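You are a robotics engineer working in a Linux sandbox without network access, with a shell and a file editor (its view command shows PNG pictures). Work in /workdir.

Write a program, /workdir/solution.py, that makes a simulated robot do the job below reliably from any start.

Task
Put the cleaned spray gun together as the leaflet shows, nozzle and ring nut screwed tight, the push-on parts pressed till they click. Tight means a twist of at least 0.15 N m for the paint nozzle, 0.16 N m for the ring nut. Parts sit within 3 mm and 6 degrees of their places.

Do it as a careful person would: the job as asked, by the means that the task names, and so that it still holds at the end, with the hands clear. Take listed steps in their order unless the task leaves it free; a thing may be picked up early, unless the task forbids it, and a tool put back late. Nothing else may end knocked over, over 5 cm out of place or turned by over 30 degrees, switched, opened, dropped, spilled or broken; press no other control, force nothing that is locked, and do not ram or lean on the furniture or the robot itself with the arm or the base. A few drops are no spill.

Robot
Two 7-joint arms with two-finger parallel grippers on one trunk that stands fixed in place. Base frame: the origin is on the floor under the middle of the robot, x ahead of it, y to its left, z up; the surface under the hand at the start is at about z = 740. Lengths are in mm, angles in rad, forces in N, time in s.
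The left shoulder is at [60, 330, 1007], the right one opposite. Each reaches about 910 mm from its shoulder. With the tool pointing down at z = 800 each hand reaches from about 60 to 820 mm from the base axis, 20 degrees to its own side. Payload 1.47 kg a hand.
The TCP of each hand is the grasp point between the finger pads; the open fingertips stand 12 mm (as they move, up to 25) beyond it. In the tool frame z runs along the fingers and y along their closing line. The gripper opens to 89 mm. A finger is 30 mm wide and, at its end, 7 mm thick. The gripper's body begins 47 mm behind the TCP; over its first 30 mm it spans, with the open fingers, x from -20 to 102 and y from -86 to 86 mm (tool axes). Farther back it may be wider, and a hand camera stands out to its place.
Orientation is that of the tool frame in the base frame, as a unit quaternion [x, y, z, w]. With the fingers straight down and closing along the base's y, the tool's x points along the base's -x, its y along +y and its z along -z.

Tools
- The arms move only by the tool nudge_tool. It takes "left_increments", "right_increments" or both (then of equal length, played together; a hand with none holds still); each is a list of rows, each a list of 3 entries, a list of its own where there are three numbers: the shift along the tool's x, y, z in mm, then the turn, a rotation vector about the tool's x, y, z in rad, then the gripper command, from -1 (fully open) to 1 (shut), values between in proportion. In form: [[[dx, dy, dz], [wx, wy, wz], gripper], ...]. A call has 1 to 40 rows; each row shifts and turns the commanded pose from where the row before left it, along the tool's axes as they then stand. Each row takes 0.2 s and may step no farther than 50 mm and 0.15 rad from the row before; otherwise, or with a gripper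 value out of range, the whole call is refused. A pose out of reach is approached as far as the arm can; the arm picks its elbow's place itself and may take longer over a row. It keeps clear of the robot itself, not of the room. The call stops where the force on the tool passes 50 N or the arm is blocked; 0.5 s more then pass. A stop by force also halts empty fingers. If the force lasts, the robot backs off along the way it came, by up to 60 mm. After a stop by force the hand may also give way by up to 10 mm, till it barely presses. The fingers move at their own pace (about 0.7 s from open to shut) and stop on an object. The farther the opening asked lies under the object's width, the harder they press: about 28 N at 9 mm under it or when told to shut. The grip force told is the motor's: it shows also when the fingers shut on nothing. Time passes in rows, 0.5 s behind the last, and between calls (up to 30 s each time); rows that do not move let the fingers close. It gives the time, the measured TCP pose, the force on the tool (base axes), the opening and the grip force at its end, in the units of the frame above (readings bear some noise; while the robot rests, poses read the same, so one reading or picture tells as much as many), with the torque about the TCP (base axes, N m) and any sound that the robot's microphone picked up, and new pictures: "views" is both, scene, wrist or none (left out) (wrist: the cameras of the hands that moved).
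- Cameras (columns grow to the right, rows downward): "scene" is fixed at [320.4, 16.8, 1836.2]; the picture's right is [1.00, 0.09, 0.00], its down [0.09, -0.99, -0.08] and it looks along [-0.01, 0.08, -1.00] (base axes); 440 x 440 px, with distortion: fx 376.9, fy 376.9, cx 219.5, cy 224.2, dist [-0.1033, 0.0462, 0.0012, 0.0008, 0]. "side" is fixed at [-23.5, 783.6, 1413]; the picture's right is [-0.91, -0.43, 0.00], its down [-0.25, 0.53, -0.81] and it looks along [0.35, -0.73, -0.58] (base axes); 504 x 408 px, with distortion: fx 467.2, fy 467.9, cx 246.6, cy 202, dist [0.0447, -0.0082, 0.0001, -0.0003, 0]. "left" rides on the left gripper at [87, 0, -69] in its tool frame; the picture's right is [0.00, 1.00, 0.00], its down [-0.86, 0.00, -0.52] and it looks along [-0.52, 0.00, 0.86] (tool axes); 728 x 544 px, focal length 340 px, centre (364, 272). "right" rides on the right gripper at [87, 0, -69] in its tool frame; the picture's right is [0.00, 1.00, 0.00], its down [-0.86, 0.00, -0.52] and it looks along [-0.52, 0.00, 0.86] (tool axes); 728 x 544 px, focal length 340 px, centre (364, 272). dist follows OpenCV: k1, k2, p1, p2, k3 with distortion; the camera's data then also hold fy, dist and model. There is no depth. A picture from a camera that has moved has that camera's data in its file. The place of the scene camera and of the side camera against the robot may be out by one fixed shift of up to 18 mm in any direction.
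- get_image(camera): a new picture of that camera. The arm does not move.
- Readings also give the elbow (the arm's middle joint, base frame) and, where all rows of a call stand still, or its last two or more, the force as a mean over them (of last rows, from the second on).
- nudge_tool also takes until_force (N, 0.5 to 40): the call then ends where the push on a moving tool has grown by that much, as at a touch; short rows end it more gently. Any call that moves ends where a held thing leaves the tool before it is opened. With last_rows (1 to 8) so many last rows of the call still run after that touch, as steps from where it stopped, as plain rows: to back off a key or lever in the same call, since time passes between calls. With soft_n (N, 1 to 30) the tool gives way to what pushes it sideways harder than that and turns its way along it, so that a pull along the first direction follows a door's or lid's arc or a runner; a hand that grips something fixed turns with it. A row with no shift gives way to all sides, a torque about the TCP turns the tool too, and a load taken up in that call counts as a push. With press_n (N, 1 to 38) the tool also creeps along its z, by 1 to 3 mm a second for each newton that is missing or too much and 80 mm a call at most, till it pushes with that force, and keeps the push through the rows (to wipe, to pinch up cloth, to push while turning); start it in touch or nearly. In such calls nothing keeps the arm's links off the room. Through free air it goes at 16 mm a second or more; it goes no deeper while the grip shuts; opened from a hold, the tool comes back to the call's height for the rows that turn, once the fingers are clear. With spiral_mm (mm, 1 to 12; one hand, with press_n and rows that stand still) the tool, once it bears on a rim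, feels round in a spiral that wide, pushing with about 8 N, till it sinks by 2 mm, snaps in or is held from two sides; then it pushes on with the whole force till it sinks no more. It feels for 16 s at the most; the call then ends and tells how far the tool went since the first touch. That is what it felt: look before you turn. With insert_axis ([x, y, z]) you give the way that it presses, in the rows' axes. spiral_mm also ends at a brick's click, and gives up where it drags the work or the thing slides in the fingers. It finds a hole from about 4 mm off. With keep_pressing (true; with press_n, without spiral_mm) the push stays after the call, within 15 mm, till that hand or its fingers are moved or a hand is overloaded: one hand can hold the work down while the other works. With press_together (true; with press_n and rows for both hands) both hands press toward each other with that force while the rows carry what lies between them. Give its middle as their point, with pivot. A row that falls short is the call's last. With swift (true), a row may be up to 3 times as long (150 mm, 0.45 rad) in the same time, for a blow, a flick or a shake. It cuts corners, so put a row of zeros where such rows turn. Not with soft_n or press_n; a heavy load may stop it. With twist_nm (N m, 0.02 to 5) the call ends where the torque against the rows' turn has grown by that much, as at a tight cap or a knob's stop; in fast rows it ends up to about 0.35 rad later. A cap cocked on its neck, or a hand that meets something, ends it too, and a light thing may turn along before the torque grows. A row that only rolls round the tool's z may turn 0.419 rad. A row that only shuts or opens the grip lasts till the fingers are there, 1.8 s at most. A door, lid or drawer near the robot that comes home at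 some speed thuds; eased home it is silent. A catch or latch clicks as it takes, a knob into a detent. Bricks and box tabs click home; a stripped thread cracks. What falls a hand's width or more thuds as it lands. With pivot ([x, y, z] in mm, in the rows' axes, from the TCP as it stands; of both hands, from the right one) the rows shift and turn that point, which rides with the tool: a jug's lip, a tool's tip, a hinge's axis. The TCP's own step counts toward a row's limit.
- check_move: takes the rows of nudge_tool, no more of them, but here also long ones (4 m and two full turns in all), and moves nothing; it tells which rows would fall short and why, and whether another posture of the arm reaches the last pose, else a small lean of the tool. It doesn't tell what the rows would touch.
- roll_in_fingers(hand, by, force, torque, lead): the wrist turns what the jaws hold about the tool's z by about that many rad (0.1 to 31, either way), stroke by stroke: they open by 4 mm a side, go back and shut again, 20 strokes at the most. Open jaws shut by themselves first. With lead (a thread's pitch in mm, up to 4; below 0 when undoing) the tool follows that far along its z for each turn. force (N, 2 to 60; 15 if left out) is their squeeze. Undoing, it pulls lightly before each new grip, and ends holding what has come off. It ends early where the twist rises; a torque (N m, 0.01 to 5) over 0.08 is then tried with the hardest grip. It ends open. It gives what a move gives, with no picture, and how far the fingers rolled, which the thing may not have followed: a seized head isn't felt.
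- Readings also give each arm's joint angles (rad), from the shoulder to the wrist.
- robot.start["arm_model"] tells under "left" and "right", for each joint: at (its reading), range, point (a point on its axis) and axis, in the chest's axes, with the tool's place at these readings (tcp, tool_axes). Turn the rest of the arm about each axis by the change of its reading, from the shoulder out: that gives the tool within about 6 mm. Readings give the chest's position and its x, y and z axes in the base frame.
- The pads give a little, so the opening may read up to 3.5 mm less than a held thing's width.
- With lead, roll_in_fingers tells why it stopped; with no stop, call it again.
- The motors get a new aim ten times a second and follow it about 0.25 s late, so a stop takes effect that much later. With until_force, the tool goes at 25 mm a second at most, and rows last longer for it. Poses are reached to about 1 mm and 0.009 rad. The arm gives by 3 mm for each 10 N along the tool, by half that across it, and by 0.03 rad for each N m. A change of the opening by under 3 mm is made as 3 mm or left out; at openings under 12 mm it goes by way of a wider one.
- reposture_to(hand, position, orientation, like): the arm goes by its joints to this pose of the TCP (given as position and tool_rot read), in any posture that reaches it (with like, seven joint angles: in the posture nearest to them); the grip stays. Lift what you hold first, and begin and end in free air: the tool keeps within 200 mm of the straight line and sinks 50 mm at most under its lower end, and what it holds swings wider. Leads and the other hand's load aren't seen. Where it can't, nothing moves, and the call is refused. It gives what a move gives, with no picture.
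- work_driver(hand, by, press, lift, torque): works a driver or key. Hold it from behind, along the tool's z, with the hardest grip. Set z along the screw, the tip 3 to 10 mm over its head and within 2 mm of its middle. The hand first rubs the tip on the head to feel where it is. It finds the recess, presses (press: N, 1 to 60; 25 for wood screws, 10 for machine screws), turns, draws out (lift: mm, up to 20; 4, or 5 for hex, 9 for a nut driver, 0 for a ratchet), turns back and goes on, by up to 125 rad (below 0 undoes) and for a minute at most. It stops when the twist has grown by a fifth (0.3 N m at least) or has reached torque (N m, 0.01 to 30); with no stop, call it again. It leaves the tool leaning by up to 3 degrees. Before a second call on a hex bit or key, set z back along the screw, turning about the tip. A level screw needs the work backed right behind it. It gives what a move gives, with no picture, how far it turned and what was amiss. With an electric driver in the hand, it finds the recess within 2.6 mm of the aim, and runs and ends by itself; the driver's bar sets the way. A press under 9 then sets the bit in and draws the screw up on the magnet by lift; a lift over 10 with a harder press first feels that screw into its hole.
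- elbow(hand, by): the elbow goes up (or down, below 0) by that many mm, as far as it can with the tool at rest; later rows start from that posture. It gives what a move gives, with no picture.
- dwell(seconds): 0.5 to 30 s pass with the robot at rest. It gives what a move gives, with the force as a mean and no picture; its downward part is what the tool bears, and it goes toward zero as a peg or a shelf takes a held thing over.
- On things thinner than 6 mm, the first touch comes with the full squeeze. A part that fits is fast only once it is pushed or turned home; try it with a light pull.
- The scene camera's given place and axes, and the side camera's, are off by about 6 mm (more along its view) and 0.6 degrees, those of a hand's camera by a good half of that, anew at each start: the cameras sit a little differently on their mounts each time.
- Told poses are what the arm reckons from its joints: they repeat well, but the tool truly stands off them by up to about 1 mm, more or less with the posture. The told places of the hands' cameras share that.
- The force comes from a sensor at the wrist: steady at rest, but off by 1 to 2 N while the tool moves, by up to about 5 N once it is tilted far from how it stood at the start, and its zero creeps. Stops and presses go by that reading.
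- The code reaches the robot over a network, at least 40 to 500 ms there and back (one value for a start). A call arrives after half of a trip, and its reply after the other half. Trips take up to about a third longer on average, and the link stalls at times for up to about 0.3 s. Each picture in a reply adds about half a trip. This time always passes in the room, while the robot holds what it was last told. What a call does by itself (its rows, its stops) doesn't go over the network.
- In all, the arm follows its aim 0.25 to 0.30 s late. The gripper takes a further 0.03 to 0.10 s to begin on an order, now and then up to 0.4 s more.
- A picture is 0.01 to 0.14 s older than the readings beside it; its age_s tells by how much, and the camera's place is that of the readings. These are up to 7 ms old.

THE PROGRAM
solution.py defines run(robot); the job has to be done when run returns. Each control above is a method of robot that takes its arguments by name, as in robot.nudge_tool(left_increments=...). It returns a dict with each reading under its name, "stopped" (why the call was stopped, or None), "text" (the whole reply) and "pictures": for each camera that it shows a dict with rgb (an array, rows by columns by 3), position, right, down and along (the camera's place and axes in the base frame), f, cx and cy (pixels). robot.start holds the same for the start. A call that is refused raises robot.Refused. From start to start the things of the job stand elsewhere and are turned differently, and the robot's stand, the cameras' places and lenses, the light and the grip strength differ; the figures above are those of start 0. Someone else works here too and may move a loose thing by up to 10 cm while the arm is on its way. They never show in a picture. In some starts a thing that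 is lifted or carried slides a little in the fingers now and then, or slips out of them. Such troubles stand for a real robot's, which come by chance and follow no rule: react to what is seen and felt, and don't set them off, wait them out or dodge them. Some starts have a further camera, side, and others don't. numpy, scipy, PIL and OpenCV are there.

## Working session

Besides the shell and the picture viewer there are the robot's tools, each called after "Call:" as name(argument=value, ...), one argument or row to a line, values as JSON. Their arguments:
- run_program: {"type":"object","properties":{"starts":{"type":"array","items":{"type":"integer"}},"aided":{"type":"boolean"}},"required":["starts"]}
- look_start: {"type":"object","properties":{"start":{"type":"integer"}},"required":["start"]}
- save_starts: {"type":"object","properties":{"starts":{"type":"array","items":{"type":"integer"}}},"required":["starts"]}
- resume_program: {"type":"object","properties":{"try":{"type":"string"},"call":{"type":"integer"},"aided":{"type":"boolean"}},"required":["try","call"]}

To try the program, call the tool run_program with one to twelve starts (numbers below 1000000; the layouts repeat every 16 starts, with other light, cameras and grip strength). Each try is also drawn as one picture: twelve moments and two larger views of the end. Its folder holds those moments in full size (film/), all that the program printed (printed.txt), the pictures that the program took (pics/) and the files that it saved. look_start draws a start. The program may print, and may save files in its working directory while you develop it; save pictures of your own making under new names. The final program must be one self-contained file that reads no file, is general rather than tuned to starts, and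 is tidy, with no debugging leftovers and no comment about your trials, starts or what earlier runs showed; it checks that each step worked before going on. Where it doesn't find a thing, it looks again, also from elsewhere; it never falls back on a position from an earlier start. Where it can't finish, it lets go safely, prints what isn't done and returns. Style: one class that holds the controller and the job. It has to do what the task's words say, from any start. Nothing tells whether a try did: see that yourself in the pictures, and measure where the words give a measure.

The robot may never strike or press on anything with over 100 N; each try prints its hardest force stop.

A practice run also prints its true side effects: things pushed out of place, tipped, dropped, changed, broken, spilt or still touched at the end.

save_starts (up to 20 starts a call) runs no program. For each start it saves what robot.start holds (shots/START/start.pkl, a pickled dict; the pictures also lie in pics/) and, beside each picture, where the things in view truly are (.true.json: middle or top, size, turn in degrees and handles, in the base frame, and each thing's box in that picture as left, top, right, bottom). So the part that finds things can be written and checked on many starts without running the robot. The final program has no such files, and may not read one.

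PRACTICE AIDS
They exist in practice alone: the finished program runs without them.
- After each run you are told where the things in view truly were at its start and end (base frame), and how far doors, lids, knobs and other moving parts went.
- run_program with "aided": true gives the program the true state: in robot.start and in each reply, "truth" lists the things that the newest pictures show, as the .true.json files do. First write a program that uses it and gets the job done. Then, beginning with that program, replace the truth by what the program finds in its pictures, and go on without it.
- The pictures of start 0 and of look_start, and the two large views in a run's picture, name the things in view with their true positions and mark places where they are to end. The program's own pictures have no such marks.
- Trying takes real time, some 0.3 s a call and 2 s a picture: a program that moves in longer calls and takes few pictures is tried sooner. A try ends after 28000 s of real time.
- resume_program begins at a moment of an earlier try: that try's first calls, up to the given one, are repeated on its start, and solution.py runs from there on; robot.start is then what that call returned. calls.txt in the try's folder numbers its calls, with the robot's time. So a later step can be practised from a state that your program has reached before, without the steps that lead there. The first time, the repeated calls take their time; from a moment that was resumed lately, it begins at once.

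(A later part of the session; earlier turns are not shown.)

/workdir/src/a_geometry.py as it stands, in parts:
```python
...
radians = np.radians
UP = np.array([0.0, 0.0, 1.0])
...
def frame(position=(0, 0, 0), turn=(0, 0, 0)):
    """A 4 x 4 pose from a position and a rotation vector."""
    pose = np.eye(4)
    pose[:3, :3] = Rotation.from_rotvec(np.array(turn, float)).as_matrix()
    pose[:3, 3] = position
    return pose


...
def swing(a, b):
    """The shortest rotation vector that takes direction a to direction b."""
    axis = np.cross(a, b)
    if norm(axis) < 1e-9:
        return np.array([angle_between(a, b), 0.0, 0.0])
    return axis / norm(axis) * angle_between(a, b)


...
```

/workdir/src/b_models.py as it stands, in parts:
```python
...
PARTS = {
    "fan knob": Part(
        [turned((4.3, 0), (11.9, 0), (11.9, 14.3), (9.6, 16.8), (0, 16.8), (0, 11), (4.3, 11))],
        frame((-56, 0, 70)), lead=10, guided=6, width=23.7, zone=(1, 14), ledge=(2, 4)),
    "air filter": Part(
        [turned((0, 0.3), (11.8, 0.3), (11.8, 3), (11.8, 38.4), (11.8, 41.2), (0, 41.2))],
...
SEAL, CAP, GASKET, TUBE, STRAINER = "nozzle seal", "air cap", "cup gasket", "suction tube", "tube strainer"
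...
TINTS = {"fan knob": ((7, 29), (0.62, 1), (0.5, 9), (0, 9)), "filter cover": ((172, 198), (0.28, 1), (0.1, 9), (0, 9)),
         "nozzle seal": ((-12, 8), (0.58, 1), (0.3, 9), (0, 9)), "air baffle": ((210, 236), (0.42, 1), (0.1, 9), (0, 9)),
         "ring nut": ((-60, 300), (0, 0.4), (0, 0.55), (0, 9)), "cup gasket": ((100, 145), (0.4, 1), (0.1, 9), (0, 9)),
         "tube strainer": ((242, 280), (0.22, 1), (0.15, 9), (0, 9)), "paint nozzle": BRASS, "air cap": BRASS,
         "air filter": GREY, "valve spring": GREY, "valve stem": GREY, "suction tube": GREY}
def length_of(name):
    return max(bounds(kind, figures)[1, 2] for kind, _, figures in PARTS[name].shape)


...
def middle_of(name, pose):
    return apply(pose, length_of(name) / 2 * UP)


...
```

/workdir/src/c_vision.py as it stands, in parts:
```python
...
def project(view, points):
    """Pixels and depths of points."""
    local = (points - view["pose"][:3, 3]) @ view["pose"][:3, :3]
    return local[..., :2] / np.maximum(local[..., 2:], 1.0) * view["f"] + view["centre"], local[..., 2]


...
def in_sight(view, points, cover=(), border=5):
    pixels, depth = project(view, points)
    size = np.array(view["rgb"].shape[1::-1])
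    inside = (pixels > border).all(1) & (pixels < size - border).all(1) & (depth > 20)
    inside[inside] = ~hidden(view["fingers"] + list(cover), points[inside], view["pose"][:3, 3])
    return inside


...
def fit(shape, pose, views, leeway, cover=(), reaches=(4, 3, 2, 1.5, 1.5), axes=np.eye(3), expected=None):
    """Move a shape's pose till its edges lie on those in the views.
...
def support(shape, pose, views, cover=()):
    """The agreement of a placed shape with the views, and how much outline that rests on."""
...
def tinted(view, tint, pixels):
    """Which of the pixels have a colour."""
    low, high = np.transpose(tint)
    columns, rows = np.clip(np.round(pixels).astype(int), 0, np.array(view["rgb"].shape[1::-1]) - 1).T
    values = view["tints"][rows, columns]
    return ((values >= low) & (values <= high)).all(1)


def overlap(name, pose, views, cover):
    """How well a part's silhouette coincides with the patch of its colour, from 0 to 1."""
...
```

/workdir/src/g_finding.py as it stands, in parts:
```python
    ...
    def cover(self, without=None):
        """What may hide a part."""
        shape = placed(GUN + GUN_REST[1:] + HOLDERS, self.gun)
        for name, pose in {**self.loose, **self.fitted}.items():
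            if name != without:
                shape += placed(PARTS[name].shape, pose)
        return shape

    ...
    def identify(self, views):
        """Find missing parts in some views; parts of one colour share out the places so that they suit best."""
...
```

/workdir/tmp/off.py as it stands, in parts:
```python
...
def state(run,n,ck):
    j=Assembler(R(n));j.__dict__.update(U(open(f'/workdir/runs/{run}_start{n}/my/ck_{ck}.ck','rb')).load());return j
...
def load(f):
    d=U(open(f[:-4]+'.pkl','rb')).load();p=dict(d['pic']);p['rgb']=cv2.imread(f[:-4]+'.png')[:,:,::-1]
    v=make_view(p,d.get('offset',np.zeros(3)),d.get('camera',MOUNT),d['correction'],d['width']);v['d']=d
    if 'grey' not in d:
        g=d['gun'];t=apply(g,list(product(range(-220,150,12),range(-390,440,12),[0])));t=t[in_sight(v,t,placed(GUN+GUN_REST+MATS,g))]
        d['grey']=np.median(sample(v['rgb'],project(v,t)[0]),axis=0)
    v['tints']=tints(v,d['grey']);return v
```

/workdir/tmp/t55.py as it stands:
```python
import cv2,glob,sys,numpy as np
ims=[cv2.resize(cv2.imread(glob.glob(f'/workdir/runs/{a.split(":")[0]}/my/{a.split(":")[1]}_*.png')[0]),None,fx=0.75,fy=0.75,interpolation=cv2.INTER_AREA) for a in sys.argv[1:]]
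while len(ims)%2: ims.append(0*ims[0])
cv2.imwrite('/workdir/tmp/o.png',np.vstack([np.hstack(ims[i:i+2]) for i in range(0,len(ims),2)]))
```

```bash
cd /workdir; awk '/^=====/{on=($0 ~ /gasket/)} on' runs/067_start76/log.txt | grep -n -v -e watch -e candidate -e track | sed -e 's/stopped in row.*/STOP/' | cut -c1-150 | awk '/click/{c=1} {a[NR]=$0} END{for(i=1;i<=NR;i++) if (a[i] ~ /take_gasket_off/){s=i;break}; for(i=s-22;i<=s+14;i++) print a[i]}'
```

```text
161:move left False [525.77 -80.9  856.45] [-0.36 -1.42 -0.11] [ 0.5 -0.5  0. ] {'until_force': 2.5} STOP
162:   pushed 0.5 [ 12.6 -32.6  -6.7] False
163:move left True [525.41 -82.32 856.34] [ 0.2 -0.2 -0.3] [ 0.1 -0.8  0.3]   
164:move left True [525.42 -88.32 856.34] [ 0.59 -0.4  -0.4 ] [ 0.1  0.1 -0.1]   
165:move left True [525.42 -88.19 901.34] [ 0.39  0.07 -0.2 ] [ 0.4  0.5 -0.1]   
166:grip left 46 45.8 0.1 [ 0.4  0.4 -0.2]
167:look left my/361_check_seat_gasket bias [ 0.25 -1.52 -0.05]
168:  TRUE seat miss [-0.74  1.6  -0.29] tilt 90 yaw 0.0
169:  seat cup gasket score 0.68 height 0.2 tilt 0.4 [-0.22 -0.25] yaw -0.0
170:grip left 67.9 67.9 0.1 [0.3 0.4 0. ]
171:move left True [525.77 -79.6  899.5 ] [-0.12 -0.02 -0.25] [0.3 0.2 0. ]   
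172:move left True [525.77 -79.6  854.5 ] [-0.12 -0.02 -0.75] [0.4 0.1 0.3] {'until_force': 3}  
173:grip left 54.9 56.0 2.6 [0.4 0.2 0.4]
174:move left True [525.78 -85.6  854.5 ] [-0.03  0.08 -0.75] [0.4 0.2 0. ] {'until_force': 20}  
175:grip left 67.9 67.5 0.2 [0.3 0.2 0.1]
176:move left True [525.77 -79.6  854.5 ] [-0.22 -0.02 -1.15] [0.  0.3 0.2] {'until_force': 3}  
177:grip left 54.9 56.0 2.8 [0.1 0.2 0.3]
178:move left True [525.79 -88.6  854.5 ] [-0.14 -0.12 -0.75] [0.3 0.3 0. ] {'until_force': 20}  
179:grip left 67.9 67.9 0.1 [0.5 0.3 0.1]
180:move left True [525.79 -88.6  909.5 ] [ 0.06 -0.22  0.05] [ 0.4  0.2 -0.2]   
181:grip left 12 11.9 0.0 [ 0.3 -0.1  0.1]
182:move left True [525.77 -77.5  913.97] [-0.01 -0.12  0.28] [ 0.4  0.4 -0.1]   
183:look left my/362_take_gasket_off_gasket bias [-0.05 -1.74 -0.21]
184:move left True [525.85 -77.21 900.65] [-0.2   0.27  0.04] [0.3 0.5 0.1]   
185:move left True [525.85 -77.21 888.65] [-0.3  -0.23 -0.16] [0.3 0.4 0.1] {'until_force': 3}  
186:  CMP located cup gasket err [-0.23 58.3  75.39] tilt est 90.0 true 53.0
187:grip left 1.2 0.0 23.1 [0.2 0.3 0.2]
188:grip left 0 0.0 22.2 [0.3 0.2 0. ]
189:look left my/363_close_on_gasket bias [ 0.1  -1.5   0.15]
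190:SETBACK cup gasket it isn't in the fingers
191:look left my/364_regroup_gasket bias [ 0.21 -1.5   0.14]
192:move left True [525.88 -77.44 918.84] [-0.37  0.64  0.1 ] [0.4 1.  0. ]   
193:move left True [525.78 -82.9  900.3 ] [0.13 0.4  0.64] [0.1 0.1 0.1]   
194:grip left 88.8 88.9 0.0 [ 0.1  0.3 -0.1]
195:look left my/365_check_seat_gasket bias [ 0.28 -1.3   0.5 ]
196:  TRUE seat miss [  0.26 -70.4  -76.29] tilt 53 yaw -30.0
197:  seat cup gasket score -0.11 height -1.0 tilt 3.1 [-0.07  0.11] yaw -0.0
```

```bash
cd /workdir; for b in 4 5 6; do echo == $b; awk '/def take_gasket_off/{on=1} /def make_fast/{on=0} on' src_bak$b/i_handling.py | sed -n 2,14p; done; grep -l take_gasket_off runs/*/log.txt | tr '\n' ' '
```

```text
== 4
== 5
== 6
        """Draw the gasket to the spigot's end by its rim and take it by its faces, to go on the other way round."""
        seat, width = self.gun @ PARTS[GASKET].seat, 2 * radius_of(GASKET)
        axis, tool = seat[:3, 2], self.over_seat(hand, GASKET, 1.3, width)
        self.grip(hand, width + 10)
        self.travel(hand, backed(tool, RETREAT))
        for by in (6, 9):    # at the spigot's end it goes slack, and follows no farther
            self.move(hand, [tool], 4, until_force=3)
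            self.grip(hand, width - 3)
            self.move(hand, [shifted(self.aim[hand], by * axis)], 1.5, until_force=20)
            self.grip(hand, width + 10)
        self.move(hand, [backed(self.aim[hand], RETREAT + 10)], 15)
        tool = pointing_down(apply(seat, 14.2 * UP) + (PINCH[2, 3] - 0.9) * UP, np.arctan2(axis[0], -axis[1]))
        self.loose[GASKET] = tool @ PINCH
runs/057_start55/log.txt runs/058_start55/log.txt runs/062_start59/log.txt runs/067_start76/log.txt runs/067_start77/log.txt 
```

```bash
cd /workdir; for f in $(grep -l take_gasket_off runs/*/log.txt); do echo == $f; grep -B14 -A9 take_gasket_off $f | sed -e 's/stopped in row.*/STOP/' | grep -e "'until_force': 20" -e 'CMP' -e '^grip left 5' -e '^grip right 5' -e SETBACK -e 'grip .* 0 ' | cut -c1-130; done
```

```text
== runs/057_start55/log.txt
grip right 54.9 58.0 7.0 [-0.1 -0.2  0.3]
move right True [476.13  11.8  854.82] [ 0.32 -0.01 -0.04] [-0.2  0.2  0.1] {'until_force': 20}  
  CMP located cup gasket err [ 1.11 -4.39  0.7 ] tilt est 90.0 true 90.0
grip right 0 5.2 26.6 [-0.2 -0.1  0.1]
  CMP gripped w=5.2 s0=0.32 cup gasket err [ 1.66 -5.22  0.7 ] tilt est 90.3 true 81.0
== runs/058_start55/log.txt
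grip right 54.9 57.6 6.9 [ 0.  -0.1  0.3]
move right True [476.13  11.8  854.82] [-0.08  0.19  0.16] [ 0.5  0.3 -0.1] {'until_force': 20}  
  CMP located cup gasket err [ 1.11 -4.39  0.7 ] tilt est 90.0 true 90.0
grip right 0 5.2 26.5 [0.  0.  0.4]
  CMP gripped w=5.2 s0=0.21 cup gasket err [ 1.65 -6.91  0.71] tilt est 90.4 true 78.0
== runs/062_start59/log.txt
grip left 54.9 56.0 1.7 [0.1 0.  0. ]
move left True [475.18  10.5  855.18] [0.14 0.33 0.32] [-0.1  0.3  0.3] {'until_force': 20}  
  CMP located cup gasket err [ 0.16 -6.69  0.07] tilt est 90.0 true 90.0
grip left 0 0.0 21.2 [-0.1 -0.1 -0.1]
SETBACK cup gasket it isn't in the fingers
grip left 54.9 56.4 3.2 [0.  0.4 0. ]
move left True [475.18  10.53 855.18] [ 0.44 -0.11 -0.31] [-0.3  0.1 -0.2] {'until_force': 20}  
  CMP located cup gasket err [ 0.16 -4.69  0.07] tilt est 90.0 true 90.0
grip left 0 5.1 25.1 [-0.1  0.   0.1]
  CMP gripped w=5.1 s0=0.24 cup gasket err [ 0.41 -6.79  0.06] tilt est 90.3 true 79.0
SETBACK cup gasket it doesn't click
== runs/067_start76/log.txt
grip left 54.9 56.0 2.6 [0.4 0.2 0.4]
move left True [525.78 -85.6  854.5 ] [-0.03  0.08 -0.75] [0.4 0.2 0. ] {'until_force': 20}  
grip left 54.9 56.0 2.8 [0.1 0.2 0.3]
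move left True [525.79 -88.6  854.5 ] [-0.14 -0.12 -0.75] [0.3 0.3 0. ] {'until_force': 20}  
  CMP located cup gasket err [-0.23 58.3  75.39] tilt est 90.0 true 53.0
grip left 0 0.0 22.2 [0.3 0.2 0. ]
SETBACK cup gasket it isn't in the fingers
== runs/067_start77/log.txt
grip left 54.9 57.9 10.1 [0.4 0.1 0.2]
move left True [526.39 -83.65 854.63] [ 0.34 -0.16 -1.33] [-0.4  0.2  0.5] {'until_force': 20}  
grip left 54.9 57.9 9.4 [ 0.1 -0.2  0.1]
move left True [526.39 -86.65 854.63] [ 0.04  1.54 -0.93] [-1.7  1.3 -0.6] {'until_force': 20}  
  CMP located cup gasket err [ 1.37 -1.75  0.52] tilt est 90.0 true 90.0
grip left 0 5.1 25.7 [0.6 0.3 0.8]
  CMP gripped w=5.1 s0=0.38 cup gasket err [ 1.81 -2.42  0.52] tilt est 89.8 true 83.0
SETBACK cup gasket it doesn't click
grip left 54.9 56.7 4.5 [-0.5  0.6  0.9]
move left True [526.39 -83.65 854.63] [ 0.15  0.59 -0.4 ] [-0.1  0.   0.4] {'until_force': 20}  
grip left 54.9 56.7 4.9 [0.3 0.4 0.7]
move left True [526.39 -86.65 854.63] [-0.06 -0.31 -0.3 ] [-0.3  0.4  0.5] {'until_force': 20}  
  CMP located cup gasket err [-4.63 51.25 65.52] tilt est 90.0 true 44.0
grip left 0 0.0 22.1 [-0.1  0.2  0.5]
SETBACK cup gasket it isn't in the fingers
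```

```bash
cd /workdir; for f in runs/065_*/log.txt runs/067_*/log.txt; do python3 - $f <<'E'
import sys,re
L=open(sys.argv[1]).read().split('\n')
for i,l in enumerate(L):
    if l.startswith('FAILED'):
        j=i
        while not L[j].startswith('====='): j-=1
        t=[x for x in L[j:i+2] if x.startswith('TRUTH')]
        c=[x for x in L[j:i] if 'CMP located' in x]
        print(sys.argv[1][5:16],l[7:50],'|',re.sub(r'\s+',' ',t[-1][t[-1].index('['):])[:70] if t else '', len(t))
E
done
```

```text
065_start69 air baffle: it isn't to be found | [ 447.15 198.08 -721.15] foot/top [-747. -693.] tilt 90 yaw -163.0 2
065_start70 air baffle: it isn't to be found | [ -393.73 -3613.63 -734.2 ] foot/top [-740. -728.] tilt 180 yaw 120.0 2
065_start70 cup gasket: it isn't to be found | [ 6.27 -97.63 72.8 ] foot/top [ 39. 107.] tilt 67 yaw -123.0 2
065_start70 suction tube: it doesn't lie as planned | [ 151.27 -216.63 4.8 ] foot/top [ 0. 10.] tilt 90 yaw -165.0 2
065_start71 paint nozzle: it isn't to be found | [-394.98 -258.9 -684.82] foot/top [-707. -658.] tilt 109 yaw -84.0 2
065_start71 cup gasket: it isn't in the fingers | [-120.98 -77.9 26.18] foot/top [-8. 64.] tilt 90 yaw 135.0 2
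065_start72 filter cover: it isn't to be found | [-283.1 100.11 -684.76] foot/top [-694. -673.] tilt 180 yaw 173.0 2
065_start72 valve spring: it isn't to be found | [-52.1 -0.89 5.24] foot/top [-2. 14.] tilt 90 yaw -5.0 1
065_start72 cup gasket: it isn't to be found | [ 10.9 -145.89 23.24] foot/top [-4. 53.] tilt 53 yaw -74.0 2
065_start72 tube strainer: it isn't to be found | [ 356.9 -486.89 -729.76] foot/top [-744. -715.] tilt 90 yaw -56.0 1
065_start73 valve spring: it isn't in the fingers | [ 1.63 179.45 12.95] foot/top [ 4. 20.] tilt 90 yaw -89.0 2
065_start73 tube strainer: it isn't to be found | [-153.37 -308.55 16.95] foot/top [ 2. 31.] tilt 91 yaw 102.0 2
065_start74 fan knob: it isn't to be found | [-31.81 37.1 22.82] foot/top [15. 32.] tilt 0 yaw 21.0 2
065_start74 nozzle seal: the hand didn't get there | [-149.81 279.1 16.82] foot/top [15. 19.] tilt 0 yaw -90.0 1
067_start75 valve stem: it isn't to be found | [-60.46 23.22 5.23] foot/top [-5. 17.] tilt 83 yaw -176.0 2
067_start75 tube strainer: it isn't to be found | [-479.46 -281.78 -684.77] foot/top [-698. -669.] tilt 90 yaw 82.0 2
067_start76 valve stem: it isn't to be found | [-53.59 15.3 5.71] foot/top [-5. 17.] tilt 83 yaw 167.0 2
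067_start76 cup gasket: it isn't to be found | [ 0.41 -144.7 23.71] foot/top [-10. 58.] tilt 53 yaw -30.0 2
067_start77 cup gasket: it isn't to be found | [ 4.81 -137.65 33.58] foot/top [ 7. 61.] tilt 44 yaw 2.0 2
067_start78 fan knob: the hand didn't get there | [342.67 342.54 7.23] foot/top [ 0. 17.] tilt 180 yaw 101.0 2
067_start78 tube strainer: it isn't to be found | [-61.33 -88.46 9.23] foot/top [-2. 23.] tilt 90 yaw 162.0 2
067_start79 fan knob: (drop) | [ 198.68 -209.27 7.19] foot/top [ 0. 17.] tilt 180 yaw -118.0 1
067_start79 tube strainer: it isn't to be found | [ -86.32 -629.27 -729.81] foot/top [-743. -716.] tilt 90 yaw -119.0 2
067_start80 air filter: it isn't to be found | [-75.46 43.25 11.61] foot/top [-1. 25.] tilt 90 yaw 14.0 2
067_start80 valve spring: there is no way to take it | [-70.46 100.25 5.61] foot/top [-2. 14.] tilt 90 yaw -114.0 2
067_start80 cup gasket: it isn't to be found | [ 44.54 -98.75 17.61] foot/top [-6. 42.] tilt 33 yaw -119.0 2
067_start80 tube strainer: it isn't to be found | [-58.46 -68.75 9.61] foot/top [-2. 23.] tilt 90 yaw -180.0 2
```

```bash
cd /workdir; s(){ echo "#### $1 $2 $3"; awk -v p="$3" '/^=====/{on=($0 ~ p)} on' runs/$1_start$2/log.txt | awk '/DROPPED/{on=1} on' | awk '/^look/{n=substr($3,4,3)} /candidate/{split($0,a," "); if (a[4]>0.45 || a[4]<-5) print n, $0; next} /SETBACK|plan|pressing|TRUTH/{print n, $0}' | sed -e 's/  */ /g' -e 's/candidate [a-z]* [a-z]*/c/' | cut -c1-90 | head -${4:-9}; }; s 065 72 spring; s 067 75 stem; s 067 76 stem; s 067 78 strainer; s 067 80 filter; s 067 80 spring;  s 067 80 strainer
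```

```text
#### 065 72 spring
#### 067 75 stem
 TRUTH valve stem [-62.46 25.22 6.23] foot/top [-5. 18.] tilt 83 yaw -170.0
 SETBACK valve stem (drop)
279 c 0.67 [-62.59 26.18 6.61] [-0.33 0.94 0.12]
279 plan: none 0.5s
282 pressing [0. 0.6 3.5] -2.4061941576037498 [-17.22 41.57 0. ]
285 c 0.67 [-61.29 25.74 6.88] [-0.25 0.96 0.12]
285 plan: none 1.0s
288 pressing [-0.2 1.6 3.1] -3.6556829134931377 [-17.22 41.57 0. ]
291 c 0.66 [-61.45 24.66 6.82] [-0.04 0.99 0.13]
#### 067 76 stem
 TRUTH valve stem [-54.59 15.3 5.71] foot/top [-5. 18.] tilt 83 yaw 178.0
 SETBACK valve stem (drop)
186 c 0.58 [-63. 11.09 7.28] [-0.3 0.94 0.15]
186 plan: none 0.9s
189 pressing [-0.4 0.7 2.2] -6.0529699392434395 [-17.22 41.57 0. ]
192 c 0.56 [-55.63 19.87 6.59] [ 0.28 -0.96 0.01]
192 plan: none 0.6s
195 SETBACK valve stem it doesn't lie as planned
196 plan: none 0.6s
#### 067 78 strainer
 TRUTH tube strainer [-61.33 -97.46 10.23] foot/top [-2. 24.] tilt 90 yaw 169.0
 SETBACK tube strainer (drop)
509 c 0.47 [-60.82 -94.02 14.05] [-0. -0. 1.]
509 plan tube strainer right direct True lean 45 az 30 held [-13.84 0. 32.82] [ 0.71 -0. -
513 c 0.46 [-61.78 -93.81 14.05] [-0. -0. 1.]
513 c 0.47 [-57.3 -94.49 10.85] [-0.08 -1. 0.05]
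513 SETBACK tube strainer something has been moved
514 plan: none 2.1s
519 c 0.49 [-61.69 -92.44 14.05] [0. 0. 1.]
#### 067 80 filter
 TRUTH air filter [-75.46 43.25 11.61] foot/top [-1. 25.] tilt 90 yaw 14.0
 SETBACK air filter (drop)
063 c 0.49 [-2.02 60.33 70.24] [ 0.19 -0.01 0.98]
063 c 0.99 [-75.37 44.74 12.67] [-0.26 0.97 0.02]
063 plan: none 0.5s
063 SETBACK air filter there is no way to take it
067 c 0.89 [-74.97 44.64 12.4 ] [-0.23 0.97 0.04]
067 plan: none 0.5s
067 SETBACK air filter there is no way to take it
#### 067 80 spring
 TRUTH valve spring [-70.46 100.25 5.61] foot/top [-2. 14.] tilt 90 yaw -114.0
 SETBACK valve spring (drop)
246 c 0.60 [-82.31 45.84 6.14] [-0.31 0.95 -0.01]
246 plan: none 0.8s
246 SETBACK valve spring there is no way to take it
250 c 0.62 [-81.15 42.5 6.62] [-0.31 0.95 -0.04]
250 c 0.62 [-81.15 42.49 6.54] [-0.31 0.95 -0.04]
250 c 0.60 [ -25.25 -137.35 22.12] [-1. 0.04 0.07]
250 plan valve spring right direct False lean 19 az -5 held [32.39 0. 31.1 ] [-0.97 -0. -0
#### 067 80 strainer
 TRUTH tube strainer [-57.46 -68.75 10.61] foot/top [-3. 24.] tilt 90 yaw -179.0
 SETBACK tube strainer (drop)
644 c 0.52 [-57.71 -67.71 10.99] [ 0.01 -1. -0.01]
644 plan: none 1.0s
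647 pressing [-1.2 -1.4 2.2] 2.108418351908881 [-45. 0. 0.]
650 c 0.46 [-54.49 -68.26 19.5 ] [ 0. -1. 0.]
680 plan: none 0.7s
683 pressing [-0.9 -0.7 1.6] -2.2350183271001924 [-45. 0. 0.]
716 SETBACK tube strainer it isn't to be found
```

```bash
cd /workdir; cat > tmp/t80.py <<'E'
exec(open('/workdir/tmp/off.py').read())
import io,contextlib
def views(run,n,fs): return [load(glob.glob(f'/workdir/runs/{run}_start{n}/my/{f:03d}_*.png')[0]) for f in fs]
def at(run,n,ck,fs):
    j=state(run,n,ck);vs=views(run,n,fs);v=vs[-1];j.loose=dict(v['d']['loose']);j.fitted=dict(v['d']['fitted']);j.take_over=lambda h:0;j.reachable=lambda *a:True;j.failed=[];return j,vs
CASES=[('067',78,'strainer',STRAINER,509),('067',78,'strainer',STRAINER,513),('067',78,'strainer',STRAINER,519),('067',80,'strainer',STRAINER,644),('067',80,'strainer',STRAINER,650),('067',76,'stem','valve stem',186),('067',76,'stem','valve stem',192),('067',75,'stem','valve stem',279),('067',80,'filter','air filter',63)]
if __name__=='__main__':
  for run,n,ck,name,f in CASES:
    j,vs=at(run,n,ck,range(f-2,f+1)); j.loose.pop(name,None); j.strayed={name:None}
    t=[t for v in vs for t in v['d']['truth'] if t['name']==name][-1]
    t0=time.time()
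    with contextlib.redirect_stdout(io.StringIO()) as o: j.identify(vs)
    p=j.loose.get(name)
    best=max([float(l.split()[3]) for l in o.getvalue().split('\n') if l],default=0)
    print(n,name,f,'true',np.array(t['centre'])-j.gun[:3,3],t['yaw'],'|',best,None if p is None else (middle_of(name,p)-t['centre'],p[:3,2]),'%.1fs'%(time.time()-t0))
E
python3 tmp/t80.py; cd tmp; python3 t55.py 067_start78:507 067_start78:508 067_start78:509 067_start80:648 067_start80:649 067_start80:650; cat t55.py | tail -3
```

```text
78 tube strainer 509 true [-61.33 -97.46  10.23] 169.0 | 0.0 None 0.8s
78 tube strainer 513 true [-61.33 -97.46  10.23] 169.0 | 0.47 (array([4.03, 2.98, 0.62]), array([-0.08, -1.  ,  0.05])) 2.0s
78 tube strainer 519 true [-61.33 -97.46  10.23] 169.0 | 0.49 (array([-0.35,  5.02,  3.82]), array([0., 0., 1.])) 2.2s
80 tube strainer 644 true [-57.46 -68.75  10.61] -179.0 | 0.52 (array([-0.24,  1.03,  0.37]), array([ 0.01, -1.  , -0.01])) 1.8s
80 tube strainer 650 true [-56.46 -68.75   9.61] -179.0 | 0.45 (array([1.97, 0.49, 9.89]), array([ 0., -1.,  0.])) 1.8s
76 valve stem 186 true [-63.59  12.3    6.71] 28.0 | 0.58 (array([ 0.59, -1.21,  0.57]), array([-0.3 ,  0.94,  0.15])) 9.6s
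76 valve stem 192 true [-54.59  15.3    5.71] 167.0 | 0.55 (array([-1.04,  4.56,  0.88]), array([ 0.28, -0.96,  0.01])) 10.7s
75 valve stem 279 true [-62.46  25.22   6.23] -170.0 | 0.65 (array([-0.13,  0.96,  0.39]), array([-0.33,  0.94,  0.12])) 12.8s
80 air filter 63 true [-75.46  43.25  11.61] 14.0 | 0.98 (array([0.09, 1.49, 1.05]), array([-0.26,  0.97,  0.02])) 5.9s
ims=[cv2.resize(cv2.imread(glob.glob(f'/workdir/runs/{a.split(":")[0]}/my/{a.split(":")[1]}_*.png')[0]),None,fx=0.75,fy=0.75,interpolation=cv2.INTER_AREA) for a in sys.argv[1:]]
while len(ims)%2: ims.append(0*ims[0])
cv2.imwrite('/workdir/tmp/o.png',np.vstack([np.hstack(ims[i:i+2]) for i in range(0,len(ims),2)]))
```

View /workdir/tmp/o.png

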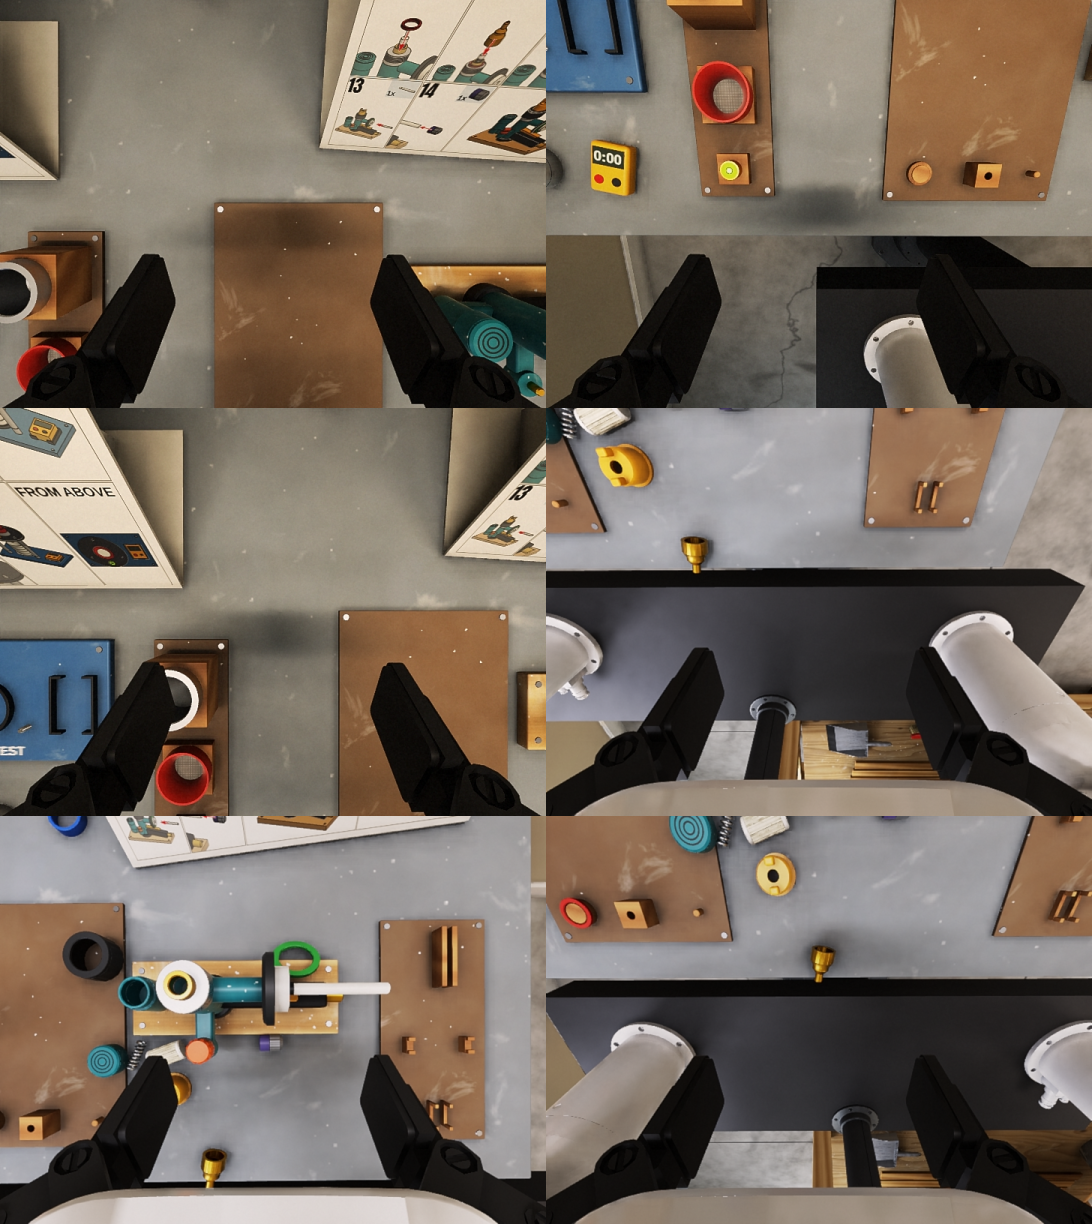

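```bash
cd /workdir; cat > tmp/t81.py <<'E'
exec(open('/workdir/tmp/t80.py').read().split("if __name__")[0])
tiles=[]
for run,n,ck,name,fs in (('067',78,'strainer',STRAINER,range(495,520)),('067',80,'strainer',STRAINER,range(642,652))):
    j,vs=at(run,n,ck,fs)
    for f,v in zip(fs,vs):
        t=[t for t in v['d']['truth'] if t['name']==name]
        if not t: continue
        c=np.array(t[0]['centre'])
        if not in_sight(v,c[None],[],30)[0]: continue
        a=np.radians(t[0]['yaw']); ax=np.array([np.sin(a),-np.cos(a),0])
        best=None
        for sgn in (1,-1):
            p=frame(c,swing(UP,ax*sgn))@frame(-length_of(name)/2*UP)
            p=fit(PARTS[name].shape,p,[v],(1,1,.1,.01,.01,.05),j.cover(name))
            s=support(PARTS[name].shape,p,[v],j.cover(name))[0]
            if best is None or s>best[0]: best=s,p
        print(n,f,'%.2f'%best[0],'overlap %.2f'%overlap(name,best[1],[v],j.cover(name)))
        x,y=project(v,c)[0].astype(int)
        im=np.pad(v['rgb'],((40,40),(40,40),(0,0)))[y+5:y+75,x+5:x+75]
        m=np.pad(tinted(v,TINTS[name],np.stack(np.meshgrid(np.arange(728),np.arange(544)),-1).reshape(-1,2)).reshape(544,728),40)[y+5:y+75,x+5:x+75]
        tiles.append(cv2.resize(np.vstack([im,im*m[...,None]*2]),None,fx=2,fy=2))
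cv2.imwrite('/workdir/tmp/o.png',np.hstack(tiles[:12])[:,:,::-1])
E
python3 tmp/t81.py
```

```text
78 495 0.35 overlap 0.37
78 496 0.35 overlap 0.37
78 497 0.30 overlap 0.30
78 499 0.26 overlap 0.40
78 500 0.24 overlap 0.34
78 502 0.32 overlap 0.43
78 503 0.28 overlap 0.25
78 504 0.40 overlap 0.54
78 510 0.26 overlap 0.43
78 511 0.28 overlap 0.37
78 512 0.19 overlap 0.41
78 513 0.43 overlap 0.45
78 514 0.44 overlap 0.46
78 515 0.30 overlap 0.42
78 516 0.28 overlap 0.41
78 517 0.28 overlap 0.37
78 518 0.20 overlap 0.39
78 519 0.39 overlap 0.48
80 642 0.32 overlap 0.31
80 644 0.37 overlap 0.38
80 645 0.38 overlap 0.40
80 646 0.42 overlap 0.42
80 649 0.39 overlap 0.39[ WARN:0@5.380] global loadsave.cpp:1063 imwrite_ Unsupported depth image for selected encoder is fallbacked to CV_8U.
```

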